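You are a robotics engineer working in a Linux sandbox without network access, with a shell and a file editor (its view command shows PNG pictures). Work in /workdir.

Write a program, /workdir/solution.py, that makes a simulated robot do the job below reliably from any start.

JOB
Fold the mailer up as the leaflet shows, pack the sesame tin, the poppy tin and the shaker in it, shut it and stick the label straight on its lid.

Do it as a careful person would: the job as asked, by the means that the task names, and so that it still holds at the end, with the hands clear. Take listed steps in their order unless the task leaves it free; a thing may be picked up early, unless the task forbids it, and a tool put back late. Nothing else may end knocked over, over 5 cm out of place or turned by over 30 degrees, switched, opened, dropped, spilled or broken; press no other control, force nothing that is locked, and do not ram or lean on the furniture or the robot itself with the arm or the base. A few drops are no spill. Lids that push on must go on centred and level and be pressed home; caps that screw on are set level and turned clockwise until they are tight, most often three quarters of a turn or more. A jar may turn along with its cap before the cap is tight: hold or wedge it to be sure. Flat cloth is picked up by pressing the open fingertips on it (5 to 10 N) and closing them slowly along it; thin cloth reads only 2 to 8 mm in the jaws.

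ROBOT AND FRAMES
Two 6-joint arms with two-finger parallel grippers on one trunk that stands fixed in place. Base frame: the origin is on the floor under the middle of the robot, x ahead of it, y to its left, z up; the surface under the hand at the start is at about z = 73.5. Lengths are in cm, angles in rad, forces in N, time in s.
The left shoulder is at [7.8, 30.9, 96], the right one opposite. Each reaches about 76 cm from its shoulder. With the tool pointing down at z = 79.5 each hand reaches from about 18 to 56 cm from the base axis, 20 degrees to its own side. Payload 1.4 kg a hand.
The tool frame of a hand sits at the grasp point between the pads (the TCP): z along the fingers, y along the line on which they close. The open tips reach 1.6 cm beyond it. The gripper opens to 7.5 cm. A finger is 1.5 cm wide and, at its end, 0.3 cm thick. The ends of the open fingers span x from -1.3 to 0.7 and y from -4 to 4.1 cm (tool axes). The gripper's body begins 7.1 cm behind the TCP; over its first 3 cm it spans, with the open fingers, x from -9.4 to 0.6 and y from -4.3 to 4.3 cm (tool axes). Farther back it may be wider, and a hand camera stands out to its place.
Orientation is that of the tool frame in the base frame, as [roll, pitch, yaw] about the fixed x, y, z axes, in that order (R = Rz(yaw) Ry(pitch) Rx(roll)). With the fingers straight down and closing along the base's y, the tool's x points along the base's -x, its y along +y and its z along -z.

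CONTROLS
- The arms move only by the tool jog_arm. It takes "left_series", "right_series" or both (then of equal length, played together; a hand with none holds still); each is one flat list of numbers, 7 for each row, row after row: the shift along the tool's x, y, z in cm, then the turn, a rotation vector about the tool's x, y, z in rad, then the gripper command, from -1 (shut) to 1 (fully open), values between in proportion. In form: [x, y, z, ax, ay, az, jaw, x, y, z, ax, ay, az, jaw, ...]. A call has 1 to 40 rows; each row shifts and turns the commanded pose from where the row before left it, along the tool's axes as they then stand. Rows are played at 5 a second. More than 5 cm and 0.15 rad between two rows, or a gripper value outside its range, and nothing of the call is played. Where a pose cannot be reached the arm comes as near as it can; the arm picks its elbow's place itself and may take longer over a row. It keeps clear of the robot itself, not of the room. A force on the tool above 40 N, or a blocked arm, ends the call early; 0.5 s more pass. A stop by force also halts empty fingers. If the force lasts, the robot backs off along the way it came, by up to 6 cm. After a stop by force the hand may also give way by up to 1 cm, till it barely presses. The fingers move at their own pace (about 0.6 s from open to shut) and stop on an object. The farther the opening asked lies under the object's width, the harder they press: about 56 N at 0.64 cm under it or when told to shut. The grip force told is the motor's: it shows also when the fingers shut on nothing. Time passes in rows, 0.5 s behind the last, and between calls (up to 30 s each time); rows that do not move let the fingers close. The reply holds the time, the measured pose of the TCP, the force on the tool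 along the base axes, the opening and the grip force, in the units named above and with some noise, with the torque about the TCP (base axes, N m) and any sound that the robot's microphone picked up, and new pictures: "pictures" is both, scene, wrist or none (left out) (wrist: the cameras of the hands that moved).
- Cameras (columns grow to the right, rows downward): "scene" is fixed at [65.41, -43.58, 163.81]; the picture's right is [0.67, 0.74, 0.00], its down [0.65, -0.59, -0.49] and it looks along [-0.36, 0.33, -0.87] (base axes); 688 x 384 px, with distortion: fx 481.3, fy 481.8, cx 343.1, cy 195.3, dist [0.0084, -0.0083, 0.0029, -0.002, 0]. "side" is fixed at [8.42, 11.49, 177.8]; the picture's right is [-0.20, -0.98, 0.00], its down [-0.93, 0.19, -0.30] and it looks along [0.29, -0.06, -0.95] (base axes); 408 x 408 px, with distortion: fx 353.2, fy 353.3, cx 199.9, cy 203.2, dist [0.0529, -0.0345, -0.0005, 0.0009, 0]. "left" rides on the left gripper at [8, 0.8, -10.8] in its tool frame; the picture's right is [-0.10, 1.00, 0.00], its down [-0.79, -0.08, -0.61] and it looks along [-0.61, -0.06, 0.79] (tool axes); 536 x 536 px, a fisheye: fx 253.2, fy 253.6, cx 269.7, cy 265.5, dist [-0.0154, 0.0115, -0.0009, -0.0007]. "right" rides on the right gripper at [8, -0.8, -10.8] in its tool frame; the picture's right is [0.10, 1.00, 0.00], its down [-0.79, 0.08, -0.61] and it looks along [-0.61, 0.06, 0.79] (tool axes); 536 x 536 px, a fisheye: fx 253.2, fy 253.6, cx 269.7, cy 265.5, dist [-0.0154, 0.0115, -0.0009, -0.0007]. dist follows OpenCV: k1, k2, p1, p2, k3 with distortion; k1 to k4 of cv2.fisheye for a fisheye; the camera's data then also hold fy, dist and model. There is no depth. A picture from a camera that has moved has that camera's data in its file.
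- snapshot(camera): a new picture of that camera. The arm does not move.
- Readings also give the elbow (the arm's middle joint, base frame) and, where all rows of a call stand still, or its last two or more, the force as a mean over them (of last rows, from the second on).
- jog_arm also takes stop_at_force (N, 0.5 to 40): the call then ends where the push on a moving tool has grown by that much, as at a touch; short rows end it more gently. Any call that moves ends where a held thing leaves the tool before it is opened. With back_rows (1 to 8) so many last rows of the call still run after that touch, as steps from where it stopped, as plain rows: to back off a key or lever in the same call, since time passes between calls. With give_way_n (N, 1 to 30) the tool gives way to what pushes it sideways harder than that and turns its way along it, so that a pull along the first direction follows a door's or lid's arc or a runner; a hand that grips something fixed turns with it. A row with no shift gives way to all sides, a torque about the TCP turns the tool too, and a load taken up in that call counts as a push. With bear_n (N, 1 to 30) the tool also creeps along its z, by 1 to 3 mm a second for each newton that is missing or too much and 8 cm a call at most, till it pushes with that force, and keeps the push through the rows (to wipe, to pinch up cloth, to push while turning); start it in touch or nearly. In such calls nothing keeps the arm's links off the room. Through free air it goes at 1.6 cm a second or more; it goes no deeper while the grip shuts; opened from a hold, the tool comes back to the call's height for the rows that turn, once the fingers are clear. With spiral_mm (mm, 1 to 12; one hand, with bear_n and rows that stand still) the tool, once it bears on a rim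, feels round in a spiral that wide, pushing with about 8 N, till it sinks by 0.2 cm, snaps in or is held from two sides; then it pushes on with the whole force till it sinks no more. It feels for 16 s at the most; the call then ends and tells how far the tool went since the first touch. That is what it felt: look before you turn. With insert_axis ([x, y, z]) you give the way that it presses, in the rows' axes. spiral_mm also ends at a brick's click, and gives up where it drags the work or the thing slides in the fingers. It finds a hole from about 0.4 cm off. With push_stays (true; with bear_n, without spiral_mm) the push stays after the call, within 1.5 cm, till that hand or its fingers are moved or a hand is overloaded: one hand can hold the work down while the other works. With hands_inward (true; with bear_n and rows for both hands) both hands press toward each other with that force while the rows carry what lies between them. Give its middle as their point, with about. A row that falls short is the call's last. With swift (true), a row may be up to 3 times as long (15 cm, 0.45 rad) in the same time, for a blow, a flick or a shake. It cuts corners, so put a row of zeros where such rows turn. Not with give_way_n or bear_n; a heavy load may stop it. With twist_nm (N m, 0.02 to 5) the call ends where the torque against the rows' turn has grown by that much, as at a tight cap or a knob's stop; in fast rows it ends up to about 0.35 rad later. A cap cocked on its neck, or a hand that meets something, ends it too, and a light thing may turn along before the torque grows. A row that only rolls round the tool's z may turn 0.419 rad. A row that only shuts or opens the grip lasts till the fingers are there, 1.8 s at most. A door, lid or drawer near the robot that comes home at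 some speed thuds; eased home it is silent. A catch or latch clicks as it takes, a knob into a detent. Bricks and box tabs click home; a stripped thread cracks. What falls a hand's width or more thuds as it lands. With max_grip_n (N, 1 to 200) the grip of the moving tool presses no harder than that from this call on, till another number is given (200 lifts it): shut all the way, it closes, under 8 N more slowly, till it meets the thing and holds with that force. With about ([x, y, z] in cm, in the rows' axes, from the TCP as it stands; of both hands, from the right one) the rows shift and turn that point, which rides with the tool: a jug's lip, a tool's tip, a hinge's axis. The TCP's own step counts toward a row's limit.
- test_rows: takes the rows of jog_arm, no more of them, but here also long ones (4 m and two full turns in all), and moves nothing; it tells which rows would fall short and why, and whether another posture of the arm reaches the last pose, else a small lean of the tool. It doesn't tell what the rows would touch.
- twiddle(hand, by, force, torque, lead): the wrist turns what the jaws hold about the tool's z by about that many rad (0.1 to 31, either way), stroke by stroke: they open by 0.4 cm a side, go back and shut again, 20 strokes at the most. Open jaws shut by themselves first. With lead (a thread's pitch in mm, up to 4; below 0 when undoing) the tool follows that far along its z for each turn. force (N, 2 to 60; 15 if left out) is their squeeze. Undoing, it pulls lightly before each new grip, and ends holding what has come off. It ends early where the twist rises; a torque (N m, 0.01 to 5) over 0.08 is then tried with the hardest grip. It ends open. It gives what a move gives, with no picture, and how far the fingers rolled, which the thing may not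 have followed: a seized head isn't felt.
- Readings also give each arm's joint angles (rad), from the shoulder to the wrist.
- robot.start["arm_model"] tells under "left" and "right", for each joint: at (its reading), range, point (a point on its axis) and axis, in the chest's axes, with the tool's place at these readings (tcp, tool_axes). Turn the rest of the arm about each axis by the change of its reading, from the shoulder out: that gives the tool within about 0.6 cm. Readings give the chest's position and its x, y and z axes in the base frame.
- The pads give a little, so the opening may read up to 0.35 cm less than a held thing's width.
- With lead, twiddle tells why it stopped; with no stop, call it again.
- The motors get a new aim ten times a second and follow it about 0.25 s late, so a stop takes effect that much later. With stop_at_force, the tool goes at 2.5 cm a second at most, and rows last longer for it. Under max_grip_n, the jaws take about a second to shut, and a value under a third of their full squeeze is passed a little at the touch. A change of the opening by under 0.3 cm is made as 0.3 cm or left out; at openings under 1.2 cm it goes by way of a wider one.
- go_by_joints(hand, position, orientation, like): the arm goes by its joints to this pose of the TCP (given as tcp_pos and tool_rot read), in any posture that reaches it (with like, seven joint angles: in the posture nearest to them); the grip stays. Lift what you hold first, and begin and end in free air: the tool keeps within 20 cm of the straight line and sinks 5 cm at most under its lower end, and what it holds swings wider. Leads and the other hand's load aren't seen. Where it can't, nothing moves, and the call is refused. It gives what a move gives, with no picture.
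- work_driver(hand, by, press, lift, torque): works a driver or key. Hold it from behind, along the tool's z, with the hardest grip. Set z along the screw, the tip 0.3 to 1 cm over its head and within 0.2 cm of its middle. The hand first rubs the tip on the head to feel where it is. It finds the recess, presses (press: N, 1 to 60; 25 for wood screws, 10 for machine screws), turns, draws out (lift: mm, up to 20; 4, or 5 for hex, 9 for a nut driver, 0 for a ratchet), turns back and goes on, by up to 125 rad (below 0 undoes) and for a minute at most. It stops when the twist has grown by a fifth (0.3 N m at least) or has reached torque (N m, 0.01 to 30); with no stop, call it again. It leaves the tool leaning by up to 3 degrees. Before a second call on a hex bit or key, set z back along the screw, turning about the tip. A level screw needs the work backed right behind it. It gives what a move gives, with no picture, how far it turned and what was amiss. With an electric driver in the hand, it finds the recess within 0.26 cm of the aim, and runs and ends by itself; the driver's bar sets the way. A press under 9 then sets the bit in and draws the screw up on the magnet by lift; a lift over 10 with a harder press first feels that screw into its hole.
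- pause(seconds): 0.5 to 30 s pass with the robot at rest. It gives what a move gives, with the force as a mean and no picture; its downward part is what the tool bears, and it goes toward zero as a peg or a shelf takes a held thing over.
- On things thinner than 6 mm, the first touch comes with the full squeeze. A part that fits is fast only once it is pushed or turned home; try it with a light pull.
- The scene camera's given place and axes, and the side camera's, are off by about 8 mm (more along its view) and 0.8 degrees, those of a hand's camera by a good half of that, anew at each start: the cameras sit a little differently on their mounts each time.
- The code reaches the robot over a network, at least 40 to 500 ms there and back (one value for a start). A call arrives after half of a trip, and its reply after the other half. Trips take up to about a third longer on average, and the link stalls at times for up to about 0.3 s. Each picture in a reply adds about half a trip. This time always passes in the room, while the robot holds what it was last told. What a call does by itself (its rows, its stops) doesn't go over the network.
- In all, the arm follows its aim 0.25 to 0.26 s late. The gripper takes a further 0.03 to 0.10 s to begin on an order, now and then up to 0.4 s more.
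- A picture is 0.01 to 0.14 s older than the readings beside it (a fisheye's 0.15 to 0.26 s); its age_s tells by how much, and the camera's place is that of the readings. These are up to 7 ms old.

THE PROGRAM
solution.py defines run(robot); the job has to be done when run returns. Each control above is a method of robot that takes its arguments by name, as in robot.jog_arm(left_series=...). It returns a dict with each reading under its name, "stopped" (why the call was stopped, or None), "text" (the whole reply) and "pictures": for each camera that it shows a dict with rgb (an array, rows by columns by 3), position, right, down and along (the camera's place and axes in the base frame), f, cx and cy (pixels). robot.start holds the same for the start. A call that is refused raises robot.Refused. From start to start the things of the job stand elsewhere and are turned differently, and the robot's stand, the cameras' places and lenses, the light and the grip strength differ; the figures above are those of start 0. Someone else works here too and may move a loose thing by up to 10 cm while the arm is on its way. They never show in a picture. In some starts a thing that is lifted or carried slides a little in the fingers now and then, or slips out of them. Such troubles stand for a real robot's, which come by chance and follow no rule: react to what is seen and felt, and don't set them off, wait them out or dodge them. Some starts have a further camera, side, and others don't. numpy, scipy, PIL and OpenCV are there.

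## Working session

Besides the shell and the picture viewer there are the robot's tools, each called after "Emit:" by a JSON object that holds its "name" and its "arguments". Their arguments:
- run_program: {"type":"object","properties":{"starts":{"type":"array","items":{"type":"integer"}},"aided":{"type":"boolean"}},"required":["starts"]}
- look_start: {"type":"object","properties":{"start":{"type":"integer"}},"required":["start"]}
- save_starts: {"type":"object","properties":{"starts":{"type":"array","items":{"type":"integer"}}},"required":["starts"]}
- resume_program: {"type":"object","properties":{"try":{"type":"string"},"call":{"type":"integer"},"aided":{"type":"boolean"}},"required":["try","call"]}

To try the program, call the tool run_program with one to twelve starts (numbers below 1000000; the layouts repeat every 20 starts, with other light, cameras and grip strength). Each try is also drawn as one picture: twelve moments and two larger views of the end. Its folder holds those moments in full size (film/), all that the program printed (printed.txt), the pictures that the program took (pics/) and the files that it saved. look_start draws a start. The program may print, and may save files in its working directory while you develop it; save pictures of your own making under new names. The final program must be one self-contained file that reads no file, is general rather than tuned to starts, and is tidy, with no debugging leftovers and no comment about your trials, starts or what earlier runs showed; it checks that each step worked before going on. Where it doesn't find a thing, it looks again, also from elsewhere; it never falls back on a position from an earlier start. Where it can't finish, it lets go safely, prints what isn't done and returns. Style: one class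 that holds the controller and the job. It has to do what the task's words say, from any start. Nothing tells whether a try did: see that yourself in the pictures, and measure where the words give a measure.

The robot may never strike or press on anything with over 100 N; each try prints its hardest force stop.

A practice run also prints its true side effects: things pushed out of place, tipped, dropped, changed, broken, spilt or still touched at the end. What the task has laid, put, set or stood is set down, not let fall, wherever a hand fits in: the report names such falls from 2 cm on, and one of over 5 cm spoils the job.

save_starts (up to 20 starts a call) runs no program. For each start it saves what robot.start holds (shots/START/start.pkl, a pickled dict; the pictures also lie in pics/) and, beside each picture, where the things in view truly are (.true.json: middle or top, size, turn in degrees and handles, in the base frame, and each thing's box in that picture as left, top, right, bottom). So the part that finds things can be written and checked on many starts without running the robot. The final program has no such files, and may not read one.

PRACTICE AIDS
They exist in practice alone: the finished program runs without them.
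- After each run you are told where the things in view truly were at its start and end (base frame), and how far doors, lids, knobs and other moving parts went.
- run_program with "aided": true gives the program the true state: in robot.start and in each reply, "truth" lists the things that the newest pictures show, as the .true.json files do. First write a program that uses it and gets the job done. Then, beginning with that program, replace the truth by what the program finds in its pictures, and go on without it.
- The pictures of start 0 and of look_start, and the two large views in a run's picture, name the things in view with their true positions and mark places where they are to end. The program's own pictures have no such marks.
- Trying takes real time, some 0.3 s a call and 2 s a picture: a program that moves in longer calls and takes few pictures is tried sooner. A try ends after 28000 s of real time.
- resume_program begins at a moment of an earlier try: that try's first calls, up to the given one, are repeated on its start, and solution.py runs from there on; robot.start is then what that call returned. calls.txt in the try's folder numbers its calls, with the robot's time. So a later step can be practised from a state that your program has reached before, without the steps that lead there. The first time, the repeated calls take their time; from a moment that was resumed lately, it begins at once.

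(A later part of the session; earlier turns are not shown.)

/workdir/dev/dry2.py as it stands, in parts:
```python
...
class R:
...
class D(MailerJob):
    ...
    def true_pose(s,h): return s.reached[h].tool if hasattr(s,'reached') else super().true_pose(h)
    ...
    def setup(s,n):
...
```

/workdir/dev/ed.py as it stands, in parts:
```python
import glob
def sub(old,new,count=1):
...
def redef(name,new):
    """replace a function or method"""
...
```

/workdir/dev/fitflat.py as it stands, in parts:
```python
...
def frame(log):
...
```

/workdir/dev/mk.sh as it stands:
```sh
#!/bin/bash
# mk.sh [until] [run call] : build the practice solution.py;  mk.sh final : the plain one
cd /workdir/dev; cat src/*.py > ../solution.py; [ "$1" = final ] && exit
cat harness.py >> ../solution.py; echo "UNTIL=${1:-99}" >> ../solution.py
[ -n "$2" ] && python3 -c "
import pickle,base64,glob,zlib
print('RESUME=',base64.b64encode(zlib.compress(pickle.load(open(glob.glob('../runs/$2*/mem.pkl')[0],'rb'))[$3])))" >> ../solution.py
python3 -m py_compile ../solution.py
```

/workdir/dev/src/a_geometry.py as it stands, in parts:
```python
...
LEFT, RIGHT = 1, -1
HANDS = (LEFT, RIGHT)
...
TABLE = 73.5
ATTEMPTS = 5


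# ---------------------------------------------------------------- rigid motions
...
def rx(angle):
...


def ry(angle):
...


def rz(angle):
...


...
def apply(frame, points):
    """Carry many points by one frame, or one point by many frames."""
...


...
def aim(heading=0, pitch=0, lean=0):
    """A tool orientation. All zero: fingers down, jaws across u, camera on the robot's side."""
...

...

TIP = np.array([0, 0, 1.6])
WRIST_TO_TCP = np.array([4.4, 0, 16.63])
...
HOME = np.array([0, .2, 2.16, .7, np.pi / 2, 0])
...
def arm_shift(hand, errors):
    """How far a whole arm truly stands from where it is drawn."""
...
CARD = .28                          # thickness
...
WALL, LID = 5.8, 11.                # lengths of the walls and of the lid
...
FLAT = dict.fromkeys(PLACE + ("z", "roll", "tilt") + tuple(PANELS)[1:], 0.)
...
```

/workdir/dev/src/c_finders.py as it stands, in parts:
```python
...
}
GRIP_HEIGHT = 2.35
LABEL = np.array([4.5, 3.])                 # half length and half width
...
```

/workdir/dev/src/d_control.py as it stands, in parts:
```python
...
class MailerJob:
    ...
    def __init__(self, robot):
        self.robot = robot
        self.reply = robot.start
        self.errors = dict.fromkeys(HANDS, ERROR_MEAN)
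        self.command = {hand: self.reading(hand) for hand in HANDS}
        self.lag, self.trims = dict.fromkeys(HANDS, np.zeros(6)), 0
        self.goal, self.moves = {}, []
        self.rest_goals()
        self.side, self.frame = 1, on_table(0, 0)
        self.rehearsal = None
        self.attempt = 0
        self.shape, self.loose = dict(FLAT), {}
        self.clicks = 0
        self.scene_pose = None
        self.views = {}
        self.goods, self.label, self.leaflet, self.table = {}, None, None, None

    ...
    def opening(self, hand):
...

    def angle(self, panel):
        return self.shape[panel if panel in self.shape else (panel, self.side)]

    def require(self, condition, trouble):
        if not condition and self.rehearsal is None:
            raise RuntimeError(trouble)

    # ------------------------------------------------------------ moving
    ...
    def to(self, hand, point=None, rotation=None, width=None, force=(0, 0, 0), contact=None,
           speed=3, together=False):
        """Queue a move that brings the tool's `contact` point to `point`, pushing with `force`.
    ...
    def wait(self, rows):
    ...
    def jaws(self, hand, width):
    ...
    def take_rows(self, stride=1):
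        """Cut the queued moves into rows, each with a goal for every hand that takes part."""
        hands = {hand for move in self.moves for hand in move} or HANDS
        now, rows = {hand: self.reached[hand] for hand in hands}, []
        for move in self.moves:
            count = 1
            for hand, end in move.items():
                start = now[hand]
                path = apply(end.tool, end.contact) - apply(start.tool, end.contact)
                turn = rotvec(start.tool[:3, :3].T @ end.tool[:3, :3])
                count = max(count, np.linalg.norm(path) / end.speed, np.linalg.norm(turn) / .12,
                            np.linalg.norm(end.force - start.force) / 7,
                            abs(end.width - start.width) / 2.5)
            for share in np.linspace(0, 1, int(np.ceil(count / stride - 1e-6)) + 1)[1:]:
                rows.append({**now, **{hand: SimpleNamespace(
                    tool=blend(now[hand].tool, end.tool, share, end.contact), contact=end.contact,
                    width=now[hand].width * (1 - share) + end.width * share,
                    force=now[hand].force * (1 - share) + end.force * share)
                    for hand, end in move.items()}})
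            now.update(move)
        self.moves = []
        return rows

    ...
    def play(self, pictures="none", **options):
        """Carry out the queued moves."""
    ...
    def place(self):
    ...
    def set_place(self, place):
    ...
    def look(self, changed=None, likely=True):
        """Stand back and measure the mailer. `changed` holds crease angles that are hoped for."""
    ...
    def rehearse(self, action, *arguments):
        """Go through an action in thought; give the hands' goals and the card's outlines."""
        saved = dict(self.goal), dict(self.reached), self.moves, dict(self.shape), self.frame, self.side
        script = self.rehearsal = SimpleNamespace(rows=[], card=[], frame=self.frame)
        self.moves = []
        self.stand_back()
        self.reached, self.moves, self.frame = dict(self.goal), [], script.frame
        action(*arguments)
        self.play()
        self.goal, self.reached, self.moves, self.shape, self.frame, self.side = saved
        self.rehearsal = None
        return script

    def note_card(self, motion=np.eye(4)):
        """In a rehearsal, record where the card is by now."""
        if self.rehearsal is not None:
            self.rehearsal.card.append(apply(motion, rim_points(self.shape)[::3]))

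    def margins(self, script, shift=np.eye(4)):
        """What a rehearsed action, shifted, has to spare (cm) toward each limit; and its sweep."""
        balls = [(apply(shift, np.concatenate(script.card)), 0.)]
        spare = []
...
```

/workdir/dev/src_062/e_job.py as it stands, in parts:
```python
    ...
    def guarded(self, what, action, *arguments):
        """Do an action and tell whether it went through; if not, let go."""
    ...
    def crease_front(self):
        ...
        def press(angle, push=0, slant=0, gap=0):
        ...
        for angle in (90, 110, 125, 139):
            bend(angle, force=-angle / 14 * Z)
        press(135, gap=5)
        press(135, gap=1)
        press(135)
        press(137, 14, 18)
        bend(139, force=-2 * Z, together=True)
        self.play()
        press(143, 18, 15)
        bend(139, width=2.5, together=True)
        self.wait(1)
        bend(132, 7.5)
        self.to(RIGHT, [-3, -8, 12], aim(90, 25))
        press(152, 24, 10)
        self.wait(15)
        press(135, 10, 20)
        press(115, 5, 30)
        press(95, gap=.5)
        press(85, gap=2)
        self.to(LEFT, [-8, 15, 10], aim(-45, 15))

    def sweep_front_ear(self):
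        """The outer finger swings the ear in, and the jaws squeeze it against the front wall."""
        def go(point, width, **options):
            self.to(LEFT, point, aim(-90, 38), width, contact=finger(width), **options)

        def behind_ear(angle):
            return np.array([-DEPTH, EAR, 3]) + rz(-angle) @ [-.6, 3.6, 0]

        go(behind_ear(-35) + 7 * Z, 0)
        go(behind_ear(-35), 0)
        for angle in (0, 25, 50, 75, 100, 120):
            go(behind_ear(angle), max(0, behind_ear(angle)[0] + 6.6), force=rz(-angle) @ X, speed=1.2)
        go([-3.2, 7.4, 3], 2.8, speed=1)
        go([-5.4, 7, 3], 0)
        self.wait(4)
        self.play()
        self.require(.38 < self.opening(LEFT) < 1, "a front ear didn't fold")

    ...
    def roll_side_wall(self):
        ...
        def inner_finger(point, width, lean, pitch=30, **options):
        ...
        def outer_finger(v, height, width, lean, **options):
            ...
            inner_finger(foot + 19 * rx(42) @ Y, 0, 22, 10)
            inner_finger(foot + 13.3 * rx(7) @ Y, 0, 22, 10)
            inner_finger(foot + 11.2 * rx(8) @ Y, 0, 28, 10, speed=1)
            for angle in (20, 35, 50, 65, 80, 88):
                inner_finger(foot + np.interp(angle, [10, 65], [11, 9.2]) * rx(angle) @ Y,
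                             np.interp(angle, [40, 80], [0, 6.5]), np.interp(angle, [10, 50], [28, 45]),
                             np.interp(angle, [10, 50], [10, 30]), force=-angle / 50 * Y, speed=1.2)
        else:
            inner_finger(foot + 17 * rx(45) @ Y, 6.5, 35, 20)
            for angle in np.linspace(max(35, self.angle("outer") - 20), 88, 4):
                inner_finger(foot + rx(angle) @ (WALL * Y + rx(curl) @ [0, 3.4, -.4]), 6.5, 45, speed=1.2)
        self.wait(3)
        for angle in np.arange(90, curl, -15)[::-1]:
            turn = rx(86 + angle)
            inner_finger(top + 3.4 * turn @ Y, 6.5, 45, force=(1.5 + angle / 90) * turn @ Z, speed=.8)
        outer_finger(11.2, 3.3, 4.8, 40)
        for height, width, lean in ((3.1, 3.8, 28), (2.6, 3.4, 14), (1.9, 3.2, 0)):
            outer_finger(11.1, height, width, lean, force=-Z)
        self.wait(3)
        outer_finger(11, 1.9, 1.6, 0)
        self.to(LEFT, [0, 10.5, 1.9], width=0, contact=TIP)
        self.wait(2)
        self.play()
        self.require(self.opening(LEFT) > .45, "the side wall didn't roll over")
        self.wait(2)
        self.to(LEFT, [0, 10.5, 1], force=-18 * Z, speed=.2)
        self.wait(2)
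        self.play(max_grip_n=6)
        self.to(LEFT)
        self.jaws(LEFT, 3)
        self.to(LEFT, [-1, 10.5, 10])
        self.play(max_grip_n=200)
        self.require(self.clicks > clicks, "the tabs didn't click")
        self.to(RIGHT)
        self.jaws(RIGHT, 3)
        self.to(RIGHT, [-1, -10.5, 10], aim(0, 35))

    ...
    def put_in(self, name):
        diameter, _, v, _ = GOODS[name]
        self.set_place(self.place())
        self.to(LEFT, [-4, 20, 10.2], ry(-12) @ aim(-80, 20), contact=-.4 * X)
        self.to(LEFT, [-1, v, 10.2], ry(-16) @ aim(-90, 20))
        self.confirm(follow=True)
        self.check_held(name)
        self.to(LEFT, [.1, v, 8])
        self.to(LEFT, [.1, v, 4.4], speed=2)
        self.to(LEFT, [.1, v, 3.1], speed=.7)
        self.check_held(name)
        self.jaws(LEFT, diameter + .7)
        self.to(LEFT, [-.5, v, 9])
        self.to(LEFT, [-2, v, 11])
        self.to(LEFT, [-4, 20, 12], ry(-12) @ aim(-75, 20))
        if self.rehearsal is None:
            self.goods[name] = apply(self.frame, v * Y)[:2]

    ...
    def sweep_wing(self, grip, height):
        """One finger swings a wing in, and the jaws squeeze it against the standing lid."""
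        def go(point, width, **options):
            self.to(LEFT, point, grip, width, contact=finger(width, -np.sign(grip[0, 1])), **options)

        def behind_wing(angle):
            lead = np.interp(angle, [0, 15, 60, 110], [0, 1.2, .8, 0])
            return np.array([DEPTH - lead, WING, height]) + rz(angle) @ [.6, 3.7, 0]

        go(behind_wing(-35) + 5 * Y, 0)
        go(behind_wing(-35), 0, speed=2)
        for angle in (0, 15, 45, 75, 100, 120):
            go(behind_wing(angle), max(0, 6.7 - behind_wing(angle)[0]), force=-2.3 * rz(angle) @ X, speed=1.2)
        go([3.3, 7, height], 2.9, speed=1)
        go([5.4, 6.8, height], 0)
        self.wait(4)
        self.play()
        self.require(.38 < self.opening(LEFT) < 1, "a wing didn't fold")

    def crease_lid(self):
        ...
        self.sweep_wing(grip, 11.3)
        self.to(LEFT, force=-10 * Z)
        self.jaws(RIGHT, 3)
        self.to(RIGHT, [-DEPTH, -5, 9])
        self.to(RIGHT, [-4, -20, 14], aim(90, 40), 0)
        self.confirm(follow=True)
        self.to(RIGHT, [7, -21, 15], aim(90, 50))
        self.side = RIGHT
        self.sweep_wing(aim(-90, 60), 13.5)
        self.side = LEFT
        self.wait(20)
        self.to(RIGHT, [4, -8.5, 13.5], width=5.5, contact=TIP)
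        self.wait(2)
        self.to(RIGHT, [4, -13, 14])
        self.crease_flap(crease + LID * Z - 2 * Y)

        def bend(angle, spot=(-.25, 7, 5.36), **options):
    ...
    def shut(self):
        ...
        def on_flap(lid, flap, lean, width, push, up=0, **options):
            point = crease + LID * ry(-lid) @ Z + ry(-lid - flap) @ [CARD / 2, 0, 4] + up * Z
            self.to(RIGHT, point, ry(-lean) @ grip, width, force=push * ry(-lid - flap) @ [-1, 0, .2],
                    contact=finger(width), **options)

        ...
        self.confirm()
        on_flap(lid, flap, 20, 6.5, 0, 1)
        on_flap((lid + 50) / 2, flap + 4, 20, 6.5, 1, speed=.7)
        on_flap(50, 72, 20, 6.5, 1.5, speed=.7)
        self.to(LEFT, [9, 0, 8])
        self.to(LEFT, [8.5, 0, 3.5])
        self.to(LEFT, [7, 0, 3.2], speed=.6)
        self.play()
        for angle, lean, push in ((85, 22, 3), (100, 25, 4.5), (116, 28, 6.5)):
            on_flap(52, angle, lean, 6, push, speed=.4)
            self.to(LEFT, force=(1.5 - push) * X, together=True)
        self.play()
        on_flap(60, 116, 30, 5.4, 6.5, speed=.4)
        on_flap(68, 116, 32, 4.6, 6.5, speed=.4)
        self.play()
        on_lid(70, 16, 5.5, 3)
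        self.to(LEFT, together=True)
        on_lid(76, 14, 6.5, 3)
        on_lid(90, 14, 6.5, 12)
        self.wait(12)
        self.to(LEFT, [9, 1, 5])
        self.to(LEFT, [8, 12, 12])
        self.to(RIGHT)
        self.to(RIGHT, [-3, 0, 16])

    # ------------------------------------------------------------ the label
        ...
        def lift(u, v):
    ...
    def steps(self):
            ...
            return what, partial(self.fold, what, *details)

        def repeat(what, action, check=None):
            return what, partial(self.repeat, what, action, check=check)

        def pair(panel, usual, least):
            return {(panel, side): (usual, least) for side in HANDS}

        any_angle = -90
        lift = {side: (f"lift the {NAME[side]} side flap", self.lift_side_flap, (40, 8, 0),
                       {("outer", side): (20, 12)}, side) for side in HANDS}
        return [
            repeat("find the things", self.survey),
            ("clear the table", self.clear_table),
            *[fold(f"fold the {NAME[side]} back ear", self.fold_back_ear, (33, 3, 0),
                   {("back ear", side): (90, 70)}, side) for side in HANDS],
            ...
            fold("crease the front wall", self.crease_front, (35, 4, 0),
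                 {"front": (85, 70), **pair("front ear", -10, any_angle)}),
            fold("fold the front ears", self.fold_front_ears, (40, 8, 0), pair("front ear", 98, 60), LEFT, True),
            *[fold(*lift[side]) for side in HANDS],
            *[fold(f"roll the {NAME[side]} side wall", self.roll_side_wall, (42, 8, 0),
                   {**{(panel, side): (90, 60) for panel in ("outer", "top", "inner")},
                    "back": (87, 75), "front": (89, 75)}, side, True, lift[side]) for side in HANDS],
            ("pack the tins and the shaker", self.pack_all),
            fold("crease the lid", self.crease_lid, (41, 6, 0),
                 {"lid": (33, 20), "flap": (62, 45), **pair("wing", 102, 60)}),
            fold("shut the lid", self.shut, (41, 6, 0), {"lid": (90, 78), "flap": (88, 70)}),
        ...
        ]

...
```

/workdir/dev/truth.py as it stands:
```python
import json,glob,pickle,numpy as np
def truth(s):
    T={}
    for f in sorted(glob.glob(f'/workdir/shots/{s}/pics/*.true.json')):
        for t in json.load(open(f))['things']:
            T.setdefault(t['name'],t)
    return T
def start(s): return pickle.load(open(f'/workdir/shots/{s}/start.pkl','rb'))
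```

```bash
cd /workdir/dev
cat dry2.py; cat > p.py <<'E'
from ed import *
sub('TIP = np.array([0, 0, 1.6])','TIP = np.array([0, 0, 1.7])')
sub('GRIP_HEIGHT = 2.35','GRIP_HEIGHT = 2.45')
sub('self.to(LEFT, [.1, v, 3.1], speed=.7)','self.to(LEFT, [.1, v, 3.2], speed=.7)')
sub('''np.linalg.norm(end.force - start.force) / 7,''','''np.linalg.norm(end.force - start.force) / min(7, 8 * end.speed),''')
sub('ATTEMPTS = 5\n','ATTEMPTS = 5\nFELT, ANY = None, -90               # in place of the least angle that a crease has to show\n')
sub('''        self.shape, self.loose = dict(FLAT), {}
''','''        self.shape, self.loose, self.felt = dict(FLAT), {}, set()
''')
sub('''    def require(self, condition, trouble):
        if not condition and self.rehearsal is None:
            raise RuntimeError(trouble)
''','''    def holds(self, condition):
        """In a rehearsal, all goes as hoped."""
        return condition or self.rehearsal is not None

    def require(self, condition, trouble):
        if not self.holds(condition):
            raise RuntimeError(trouble)

    def feel(self, crease, condition, trouble):
        """Note that a crease was felt to fold; if it wasn't, the action has failed."""
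        self.require(condition, trouble)
        if self.rehearsal is None:
            self.felt.add(crease)
''')
sub('''    def angle(self, panel):
        return self.shape[panel if panel in self.shape else (panel, self.side)]
''','''    def miss(self, hand):
        """How far a hand's contact point has stayed from its goal, along u, v and z."""
        goal = self.goal[hand * self.side]
        offset = apply(self.true_pose(hand * self.side), goal.contact) - apply(goal.tool, goal.contact)
        return offset @ self.frame[:3, :3] * [1, self.side, 1]

    def angle(self, panel):
        return self.shape[panel, self.side]
''')
redef('fold','''
    def fold(self, what, action, usual, hoped, side=1, needs=None):
        """Repeat an action till the creases in `hoped` {crease: (usual angle, least)} are folded.

        `needs` is another such fold that has to be there before each attempt.
        """
        for attempt in range(ATTEMPTS + 1):
            if all(crease in self.felt if least is FELT else self.shape[crease] >= least
                   for crease, (_, least) in hoped.items()):
                return
            self.require(attempt < ATTEMPTS, f"could not {what}")
            if needs:
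                self.fold(*needs)
            self.side, self.attempt = side, attempt
            passed = self.guarded(what, self.make_room, usual, action) and self.guarded(what, action)
            self.side = 1
            self.shape.update({crease: hoped[crease][0] for crease in self.felt.intersection(hoped)})
            self.look({crease: angle for crease, (angle, _) in hoped.items()}, passed)
''')
sub('''        press(143, 18, 15)
''','''        press(145, 18, 10)
''')
sub('''        press(152, 24, 10)
        self.wait(15)
        press(135, 10, 20)
        press(115, 5, 30)
        press(95, gap=.5)
        press(85, gap=2)
        self.to(LEFT, [-8, 15, 10], aim(-45, 15))
''','''        self.play()
        press(160, 22, 3)
        self.wait(15)
        self.play()
        ahead, _, above = self.miss(LEFT)
        press(135, 8, 10)
        press(115, 4, 20)
        press(95, gap=.5)
        press(85, gap=2)
        self.to(LEFT, [-8, 15, 10], aim(-45, 15))
        self.play()
        self.feel("front", abs(ahead) < 3 and -1.3 < above < .3, "the front wall wasn't pressed down")
''')
sub('''self.require(.38 < self.opening(LEFT) < 1, "a front ear didn't fold")''','''self.feel(("front ear", self.side), .38 < self.opening(LEFT) < 1, "a front ear didn't fold")''')
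sub('''self.require(.38 < self.opening(LEFT) < 1, "a wing didn't fold")''','''self.feel(("wing", self.side), .38 < self.opening(LEFT) < 1, "a wing didn't fold")''')
sub('''rz(angle) @ [.6, 3.7, 0]''','''rz(angle) @ [.6, 3.7 - lead / 3, 0]''')
sub('''self.sweep_wing(aim(-90, 60), 13.5)''','''self.sweep_wing(aim(-90, 60), 13.2)''')
sub('''        else:
            inner_finger(foot + 17 * rx(45) @ Y, 6.5, 35, 20)
            for angle in np.linspace(max(35, self.angle("outer") - 20), 88, 4):
                inner_finger(foot + rx(angle) @ (WALL * Y + rx(curl) @ [0, 3.4, -.4]), 6.5, 45, speed=1.2)
''','''        else:
            inner_finger(foot + 17 * rx(45) @ Y, 7, 35, 20)
            for angle in np.linspace(max(35, self.angle("outer") - 20), 88, 4):
                if curl < 70:
                    inner_finger(foot + rx(angle) @ (WALL * Y + rx(curl) @ [0, 3.4, -.4]), 6.5, 45, speed=1.2)
                else:
                    outer_finger(*(foot + rx(angle) @ [0, 5, -.3])[1:], 7.2, 45, speed=1.2)
''')
sub('''        for height, width, lean in ((3.1, 3.8, 28), (2.6, 3.4, 14), (1.9, 3.2, 0)):
            outer_finger(11.1, height, width, lean, force=-Z)
        self.wait(3)
        outer_finger(11, 1.9, 1.6, 0)
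        self.to(LEFT, [0, 10.5, 1.9], width=0, contact=TIP)
        self.wait(2)
        self.play()
        self.require(self.opening(LEFT) > .45, "the side wall didn't roll over")
        self.wait(2)
        self.to(LEFT, [0, 10.5, 1], force=-18 * Z, speed=.2)
        self.wait(2)
        self.play(max_grip_n=6)
        self.to(LEFT)
        self.jaws(LEFT, 3)
        self.to(LEFT, [-1, 10.5, 10])
        self.play(max_grip_n=200)
        self.require(self.clicks > clicks, "the tabs didn't click")
''','''        outer_finger(11.1, 3.1, 3.8, 28, force=-Z)
        outer_finger(11.1, 2.6, 3.4, 14, force=-Z)
        for trial in range(4):
            outer_finger(11.1, 1.8, 3.2, 0, force=-2.5 * Z)
            self.wait(3)
            outer_finger(11, 1.8, 1.6, 0)
            self.to(LEFT, [0, 10.5, 1.8], width=0, contact=TIP)
            self.wait(2)
            self.play(max_grip_n=200)
            self.require(self.opening(LEFT) > .45, "the side wall didn't roll over")
            if self.holds(self.opening(LEFT) < 1.2):
                # Lightly shut, the fingers slide down the wall and draw its inner half along.
                self.wait(2)
                self.to(LEFT, [0, 10.5, 1], force=-(18 + 3 * trial) * Z, speed=.2)
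                self.wait(2)
                with suppress(RuntimeError):
                    self.play(max_grip_n=6 + 2 * trial)
                if self.holds(self.clicks > clicks):
                    break
        self.feel(("inner", self.side), self.clicks > clicks, "the tabs didn't click")
        self.to(LEFT)
        self.jaws(LEFT, 3)
        self.to(LEFT, [-1, 10.5, 10])
        self.play(max_grip_n=200)
''')
sub('''[CARD / 2, 0, 4] + up * Z''','''[CARD / 2, 0, 3.3] + up * Z''')
sub('''((85, 22, 3), (100, 25, 4.5), (116, 28, 6.5))''','''((85, 22, 3.5), (100, 25, 5.3), (116, 28, 7.5))''')
sub('''5.4, 6.5, speed=.4)''','''5.4, 7.5, speed=.4)''')
sub('''4.6, 6.5, speed=.4)''','''4.6, 7.5, speed=.4)''')
sub('''        self.to(RIGHT, [-3, 0, 16])
''','''        self.to(RIGHT, [-7, 0, 12])
        self.to(RIGHT, [-7, -3, 20])
        self.to(RIGHT, [-4, -18, 19], ry(-10) @ aim(70, 28))
''')
sub('''        any_angle = -90
''','')
sub('any_angle','ANY',2)
sub('''{"front": (85, 70), ''','''{"front": (86, FELT), ''')
sub('''pair("front ear", 98, 60), LEFT, True)''','''pair("front ear", 98, FELT))''')
sub('''                   {**{(panel, side): (90, 60) for panel in ("outer", "top", "inner")},
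                    "back": (87, 75), "front": (89, 75)}, side, True, lift[side]) for side in HANDS],''','''                   {("outer", side): (90, 70), ("top", side): (86, ANY), ("inner", side): (94, FELT),
                    "back": (88, ANY), "front": (88, ANY)}, side, lift[side]) for side in HANDS],''')
sub('''{"lid": (33, 20), "flap": (62, 45), **pair("wing", 102, 60)}''','''{"lid": (33, 17), "flap": (62, 20), **pair("wing", 102, FELT)}''')
E
python3 p.py; ./mk.sh;  G='shut|act' V=1 W=170 ./sh.py 062:4,9,17 13-13 | sed -e 's/ [ps][a-z]*=([^)]*)//g' | grep -v "^(" | head -40
```

```text
"""dry run of the planner and all steps with a perfect robot and perfect eyes: dry2.py starts..."""
import sys,os,glob,time
exec(''.join(open(f).read() for f in sorted(glob.glob('/workdir/dev/src/*.py'))))
from truth import start,truth
np.set_printoptions(precision=1,suppress=True,linewidth=220)
LEAF={0:(62.5,-6,-2),1:(58.5,-7,3),2:(73,0,0),3:(67,3,0),4:(58.5,10,7),5:(64.5,-5.7,2),6:(60,-7,0),7:(63,-17,0),8:(66,0,-3),9:(61,-12,0),10:(63,-9,-2),11:(61,4,0),12:(65,-5,2),13:(60.5,4,0),14:(59.5,-7,-7),15:(69.5,8,0),16:(66.5,-12,0),17:(73,10,0),18:(67.5,-18,-2),19:(65,-1,0)}
EDGE={2:25,17:24,10:19,19:19,8:19,3:19,5:19,12:19,15:19}
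class R:
    def __init__(s,n): s.start=start(n);s.r={**s.start,'text':'click','stopped':None}
class D(MailerJob):
    def send(s,series,**k):
        s.reply=s.robot.r;s.n+=1;s.t+=.7+.2*len(next(iter(series.values())))
    def true_pose(s,h): return s.reached[h].tool if hasattr(s,'reached') else super().true_pose(h)
    def take_rows(s,stride=1):
        rows=super().take_rows(stride)
        if s.rehearsal is None and rows: s.rows+=[{**s.reached,**r} for r in rows];s.card.append(rim_points(s.shape))
        return rows
    def photograph(s): s.play();s.views={1:0,-1:0}
    def require(s,c,t):
        if 'spot' in t: assert c
    def find_goods(s,v,n): return n
    def find_feeder(s,v): return True
    def measure(s,spread,guesses=({},)): return SimpleNamespace(shape={**s.shape,**guesses[0]},points=999,share=1)
    def label_is_on(s): return True
    def trim_command(s): pass
    def set_aside(s,n,w=None): super().set_aside(n,w);s.notes.append(n[:3]+str(s.goods[n]))
    def carry(s,p):
        super().carry(p)
        if s.rehearsal is None: s.notes.append('->'+str(p[-1]))
    def search_blank(s,v): return s.true
    def fit_loosely(s,v,sh): return None
    def setup(s,n):
        T=truth(n);m=T['mailer'];s.true={**FLAT,'x':m['centre'][0],'y':m['centre'][1],'yaw':m['yaw']+90};s.n=s.t=0
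        s.goods={k:np.array(T[k]['centre'][:2]) for k in GOODS};s.label=np.array([*T['label']['centre'][:2],T['label']['yaw']+90]);s.leaflet=on_table(*LEAF[n])
        g=plane(WORK_AREA,0,MAP_STEP);s.table=(g[...,0]>EDGE.get(n,15))&(g[...,1]<55)
    def survey(s):
        s.photograph=lambda:(s.play(),setattr(s,'views',{h:SimpleNamespace() for h in HANDS}))
        try: super().survey()
        except Exception: pass
        s.shape=s.true;s.set_place(s.place())
def one(n,verbose):
    d=D(R(n));d.setup(n);t0=time.time();out=[]
    for what,step in d.steps():
        d.rows=[];d.card=[];d.notes=[];step();d.play()
        if not d.rows: continue
        sp,B=d.margins(SimpleNamespace(rows=d.rows,card=[rim_points(d.shape)] if 'find' in what else d.card))
        hh=(np.linalg.norm(B[1][0][:,:,None]-B[2][0][:,None],axis=-1)-B[1][1][:,None]-B[2][1]).min()
        w=[f'{k}:{v:.1f}' for k,v in zip('lJ lT rJ rT cF cL lF lL rF rL HH'.split(),[*sp,hh]) if v<LIM]
        if w or verbose: out.append(' '.join([what.replace(' the ',' ').replace(' a ',' '),*(d.notes if verbose else []),*w]))
    print(n,f'calls {d.n} t {d.t:.0f} cpu {time.time()-t0:.0f}',('\n  ' if verbose else ' | ').join(['']+out),flush=True)
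LIM=float(os.environ.get('LIM',1))
if __name__=='__main__':
    from multiprocessing import Pool
    A=[int(x) for x in sys.argv[1:]] or range(20);Pool(2).starmap(one,[(n,len(A)<3) for n in A],1)
#### 062_start4
120 shut l[7.3 0 3.2]e[.3 0 0]w0.0 r[-6.5 -.2 10.8]e[-.3 -.2 -.2] L=51 TF=76
121 shut l[5.9 -.2 3.4]e[-1.1 -.2 .2]w0.0 r[-3 -1.3 8.1]e[1 -1.3 -.8]w5.9 L=34 M=(41.3,10.7,10,0) TF=106 shaker=(40.8,16.9,
122 shut r[-1.7 -1.2 7.5]e[2.7 -1.2 1.4]w4.8 M=(41.1,10.7,9,0) TF=112
123 act l[8 12.1 11.8]e[0 .1 -.2]w0.0 r[-2.7 -.4 16.2]e[.3 -.4 .2] L=27 M=(37.4,10.3,6,0) TF=58
124 act l[-2.2 20 13.7]e[-.5 -.1 -.3] r[-3.2 -19 15.2]e[1.2 .8 1.2] L=29 M=(45.5,-7.2,-64,0) TF=44 shaker=(51.8,-4.5,75.5
128 act l[-1.9 24.1 14.8]e[.1 .1 -.2] r[-5.7 -12 12]e[.2 .9 .1]w3.0 L=60 M=(39.9,4.1,-4,0) RLW=99 TF=-47 shaker=(41,10.1,75
129 act l[-5.1 19.7 13.9]e[0 .1 -.1] r[-1.3 -19.9 13.9]e[-.4 .3 -.1] L=49 M=(42.1,.2,11,0)
131 shut l[7.4 0 3.2]e[.4 0 0]w0.0 r[-6.6 -.1 10.3]e[-.3 -.1 -.7]w6.4 M=(42,.2,12,0)
132 shut l[6.2 0 3.3]e[-.8 0 .1]w0.0 r[-2.1 -.4 9.5]e[1.9 -.4 .7]w6.1 M=(41.4,-.2,15,0) TF=-70
133 shut r[-.6 -.1 9.2]e[3.8 -.1 3.2]w4.7 L=51 TF=-76
134 act l[8 12 11.9]e[0 0 -.1]w0.0 r[-3.1 .2 16]e[-.1 .2 0] L=57 M=(41.4,-.1,14,0) TF=-41
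135 act l[.7 20.1 14.2]e[.1 -.1 .2] r[-6.5 -18.9 13.7]e[0 .2 -.3]
137 shut l[8.1 -.2 3.8]e[1.1 -.2 .6]w0.0 r[-6.4 .2 10.6]e[-.1 .2 -.4] L=79 M=(42.6,.1,15,0) TF=-31
138 shut l[5.2 -.2 3.3]e[-1.8 -.2 .1]w0.0 r[-2.5 -.2 9.2]e[1.5 -.2 .4]w5.9 L=67 M=(40.2,-.9,20,0)
139 shut r[-.5 .1 8.8]e[3.9 .1 2.8]w4.5 L=65 M=(39.8,-1,20,0)
140 act l[8 12.1 11.9]e[0 .1 -.1]w0.0 r[-3.1 .3 16]e[-.1 .3 0] L=57 M=(34.9,-2.1,18,0) RLW=97 TF=-34 shaker=(33.9,4.2,75.5,
141 act l[1.8 20.1 14.2]e[.2 -.1 .2] r[-7.6 -18.6 13.7]e[-.1 .2 -.3]
143 shut l[7.1 .1 3.1]e[.1 .1 -.1]w0.0 r[-7 -.3 10.2]e[-.7 -.3 -.8]
144 shut l[6.1 -.1 3.2]e[-.9 -.1 0]w0.0 r[-3.8 -.6 8.7]e[.2 -.6 -.1]w5.9 L=61 M=(34.2,-2.6,21,0) TF=-44 shaker=(33,3.6,75.
145 shut r[-4.4 -.9 5.7]e[0 -.9 -.3]w4.6 L=79 M=(34.5,-2.6,22,0) TF=-49
146 act l[7.8 12.2 11.8]e[-.2 .2 -.2]w0.0 r[-3 .1 16.1]e[0 .1 .1] L=57 M=(34.3,-2.5,21,0) RLW=95 TF=-41 shaker=(33,3.9,75.5,
147 act l[4.5 19.6 14]e[.2 0 0] r[-7.5 -18.4 13.8]e[0 .2 -.2]
149 shut l[7.2 .1 3.1]e[.2 .1 -.1]w0.0 r[-6.3 .1 10.7]e[0 .1 -.3] L=74 TF=-36
150 shut l[5.2 .2 3]e[-1.8 .2 -.2]w0.0 r[-2.7 -.1 9.3]e[1.3 -.1 .4]w5.8 L=66 M=(33,-3.2,24,0) TF=-33 shaker=(31.5,3.1,75.5
151 shut r[-.4 .3 8.8]e[4 .3 2.8]w4.6 L=64 M=(32.7,-3.3,24,0)
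152 act l[7.8 12.2 11.8]e[-.2 .2 -.2]w0.0 r[-3 .2 16.1]e[0 .2 .1] FW=91 L=57 M=(28.5,-5.1,20,0) TF=-36 shaker=(27.6,1.3,75.
153 act l[6.1 19.1 13.9]e[.1 0 -.1] r[-7.9 -18.2 13.8]e[0 .2 -.2]
#### 062_start9
127 shut l[7 0 3.2]e[0 0 0]w0.0 r[-6.4 -.1 10.5]e[-.2 -.1 -.5] L=51 TF=78
128 shut l[6.6 -.1 3.6]e[-.4 -.1 .4]w0.0 r[-3.9 -.6 8.5]e[.1 -.6 -.4]w6.0 M=(40.4,6.1,4,0) TF=116
129 shut r[-3.8 -.9 6.5]e[.6 -.9 .4]w4.0 L=68 M=(41.1,6,7,0)
130 act l[7.9 12 12.2]e[-.1 0 .2]w0.0 r[-2.6 -.2 16.1]e[.4 -.2 .1] L=92 M=(39.7,5.4,9,0) TF=88
131 act l[-2.6 20.1 14.1]e[-.3 0 .1] r[-3.6 -19.7 14.4]e[.1 .1 .4] RLW=98
#### 062_start17
119 shut l[7.1 .2 3.1]e[.1 .2 -.1]w0.0 r[-6.5 -.2 10.6]e[-.3 -.2 -.4] L=54 TF=79
120 shut l[7 .2 3.6]e[0 .2 .4]w0.0 r[-4.2 -1.2 7.8]e[-.2 -1.2 -1]w5.9 L=59 M=(42.9,7,11,0) TF=116
121 shut r[-3.9 -1.4 6.1]e[.5 -1.4 0]w4.8 L=70 M=(43.1,7,12,0)
122 act l[8.2 12.2 12.4]e[.2 .2 .4]w0.0 r[-2.9 .1 16.1]e[.1 .1 .1] L=92 M=(42.4,6.8,12,0) TF=88
123 act l[-.7 20.3 14.1]e[.3 .1 .1] r[-4.9 -19.4 14.1]e[0 .2 .1]
```

```bash
cd /workdir/dev; cat > t21.py <<'E'
from dry2 import *
for n in range(20):
    d=D(R(n));d.setup(n);d.shape={**{k:90. for k in FLAT},'x':41,'y':6,'yaw':0,'z':0,'roll':0,'tilt':0};d.set_place(d.place());o=[]
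    for lean in(45,35,25):
        O=[(d.margins(d.rehearse(d.take_label,ry(-lean)@aim(h,p)))[0][[0,1,5]].min(),h,p) for h in(90,-90) for p in(10,0,-10,-20)];o.append(' '.join(f'{v:.0f}' if abs(v)>2 else f'{v:.1f}' for v,_,_ in O))
    print(n,d.label.round(),' | '.join(o))
E
OMP_NUM_THREADS=1 python3 t21.py
```

```text
0 [ 36. -40.  27.] -16 -13 -9 -5 -3 -1.5 -0.6 0.0 | -13 -11 -8 -5 -0.8 0.6 1.7 3 | -11 -9 -7 -4 1.3 3 4 5
1 [ 41. -25.  26.] -0.0 0.7 0.3 0.7 0.8 1.9 2 3 | 0.3 3 3 3 3 4 5 6 | 0.8 3 5 5 5 6 7 9
2 [ 40. -41.  28.] -14 -11 -7 -4 0.7 0.9 1.6 3 | -12 -9 -7 -5 2 3 4 5 | -10 -8 -6 -4 4 5 7 5
3 [ 49. -39.  19.] -4 -1.4 0.5 2.0 8 11 11 10 | -4 -1.5 0.2 1.6 10 12 13 9 | -3 -1.4 0.2 1.4 12 12 9 6
4 [ 35. -32.  27.] -10 -6 -3 -4 -3 -1.6 -0.7 -0.1 | -8 -4 -0.7 -1.7 -1.0 0.4 1.4 2 | -6 -3 0.3 0.6 0.8 2 4 5
5 [ 45. -32. -15.] 4 5 7 9 1.8 1.2 1.4 2 | 6 8 9 11 3 3 3 4 | 9 10 12 11 3 5 6 6
6 [ 32. -35.  29.] -16 -13 -8 -5 -3 -1.6 -0.7 -0.1 | -13 -10 -6 -3 -1.0 0.4 1.4 2 | -10 -7 -4 -1.3 0.6 1.5 2 3
7 [ 48. -37.   7.] 1.8 4 4 5 4 6 8 9 | 1.8 4 5 7 6 8 10 11 | 1.9 4 5 7 9 10 12 10
8 [ 43. -35. -30.] 4 6 9 10 -3 0.0 -0.3 -0.2 | 6 8 10 10 -3 0.1 1.5 1.3 | 8 10 11 9 -2 0.5 3 3
9 [ 34. -40.  -1.] -2 -2 -3 -2 -3 -1.7 -1.4 -1.8 | -1.0 0.3 -0.3 -0.0 -1.4 -0.8 -0.6 -0.3 | 0.1 3 2 2 0.3 0.3 0.5 0.7
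10 [ 35. -41. -15.] -1.3 -1.3 -0.4 1.3 -3 -1.8 -0.8 -0.5 | 1.4 1.3 2 3 -0.9 -0.5 -0.2 0.4 | 4 4 5 6 0.9 0.6 0.7 1.1
11 [ 38. -21. -38.] 4 5 6 4 -16 -16 -14 -11 | 6 7 8 4 -16 -16 -13 -10 | 8 9 7 4 -15 -14 -12 -10
12 [ 51. -33. -31.] 9 12 11 10 -3 -0.7 1.2 3 | 11 12 11 9 -3 -1.0 0.9 2 | 13 12 10 7 -3 -0.8 0.8 2
13 [ 31. -31. -16.] -2 -0.3 0.4 1.2 -9 -17 -18 -4 | -0.5 1.1 1.6 2 -4 -3 -4 -4 | 1.7 3 3 4 -1.1 -1.5 -3 -3
14 [ 37. -29. -33.] 3 4 5 6 -15 -11 -7 -10 | 5 6 7 8 -12 -9 -6 -3 | 6 8 9 8 -10 -7 -4 -1.6
15 [ 59. -26.   7.] 7 8 9 10 8 9 10 11 | 7 8 9 10 8 9 10 11 | 7 8 9 10 8 9 10 9
16 [ 48. -30. -12.] 6 7 9 11 3 3 3 4 | 8 9 11 11 3 5 5 6 | 11 12 12 10 3 5 7 8
17 [ 56. -16.  26.] 5 6 7 8 10 11 12 12 | 4 6 7 8 10 11 13 13 | 4 6 7 8 11 12 10 7
18 [ 41. -34. -37.] 5 7 8 9 -9 -5 -2 -1.4 | 6 9 11 9 -8 -5 -2.0 -0.2 | 8 11 10 8 -7 -4 -1.5 0.7
19 [ 52. -18.  10.] 8 9 10 12 6 6 7 8 | 9 10 11 12 6 7 8 10 | 9 10 11 11 6 7 8 10
```

```bash
cd /workdir/dev; W=140 ./sh.py 062:17 14-14 | sed -e 's/ [ps][a-z]*=([^)]*)//g'; python3 vt.py 062:17 129l 129r 129s
```

```text
#### 062_start17
== 14 stick the label on call 123 t 594 1363 | P[44 6 30] | P[44 6 30] | P[44 6 30] | P[44 6 30] | P[44 6 30] | P[44 6 30] | P[44 6 30]
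124 act M=(45,5.5,27,0)
125 act | S506 .94 [-.6 .3 .6] | P[44.4 5.8 27.6]
126 take_label | SEE label [55.4 -16 26.1] (56.1, -16.1, 81.0, 26.0, 0)
127 take_label label=(57.4,-15.3,87.9,27,51)
128 confirm label=(47.9,4.8,85.8,28,51) | S408 .95 [-.7 .2 .2]
129 act le[.2 -.1 .5]w0.0 L=90 label=(46.5,3.8,80.6,27,0)
130 act le[.4 -.3 .7]w0.0 rw1.5 label=(46.1,3.5,79.4,27,2)
131 act rw1.5
132 act le[.4 -.3 .5]w0.0 rw1.5 M=(45,5.3,27,0)
133 act le[.5 .2 0]w0.0 rw1.5
134 act | S462 .92 [-.6 .3 .3] | SEE label [.1 45.7 3.7 24.7] [.2 45.7 3.6 28.2] (46.2, 3.4, 79.4, 27.0, 2)
== END 134 675 1490Traceback (most recent call last):
  File "/workdir/dev/vt.py", line 31, in <module>
    k=K[int(a[:-1])];sh=k.get('fit',k['shape']);im=draw(view(k,{'l':1,'r':-1,'s':'scene'}[a[-1].lower()]),sh if a[-1].isupper() else None,int(os.environ.get('S',400)),c=[sh['x']+3,sh['y']]);cv2.putText(im,a,(4,16),0,.5,(0,255,255),1);ims.append(im)
      ~^^^^^^^^^^^^^
KeyError: 129
```

View /workdir/dev/v.png

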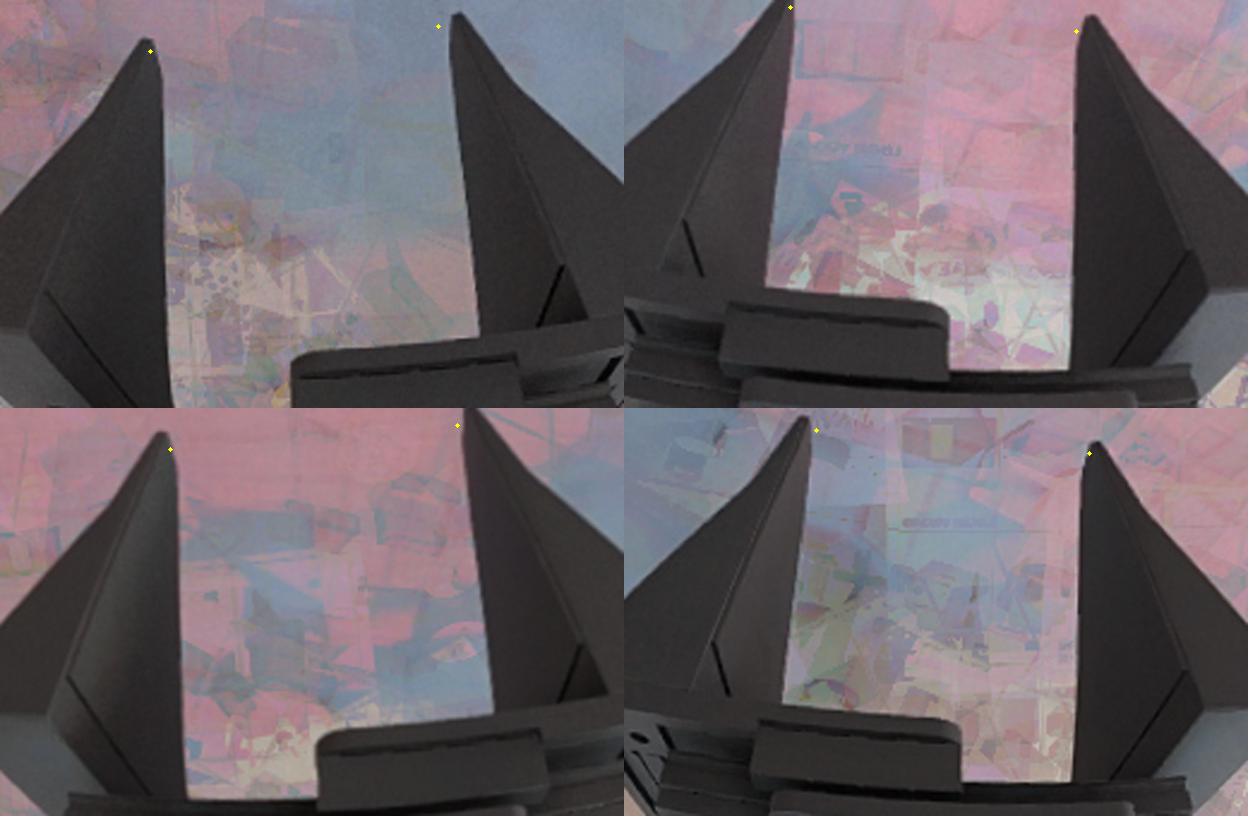

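```bash
cd /workdir/dev; python3 vt.py 062:17 128l 128s 134r
```

```text
(no output)
```

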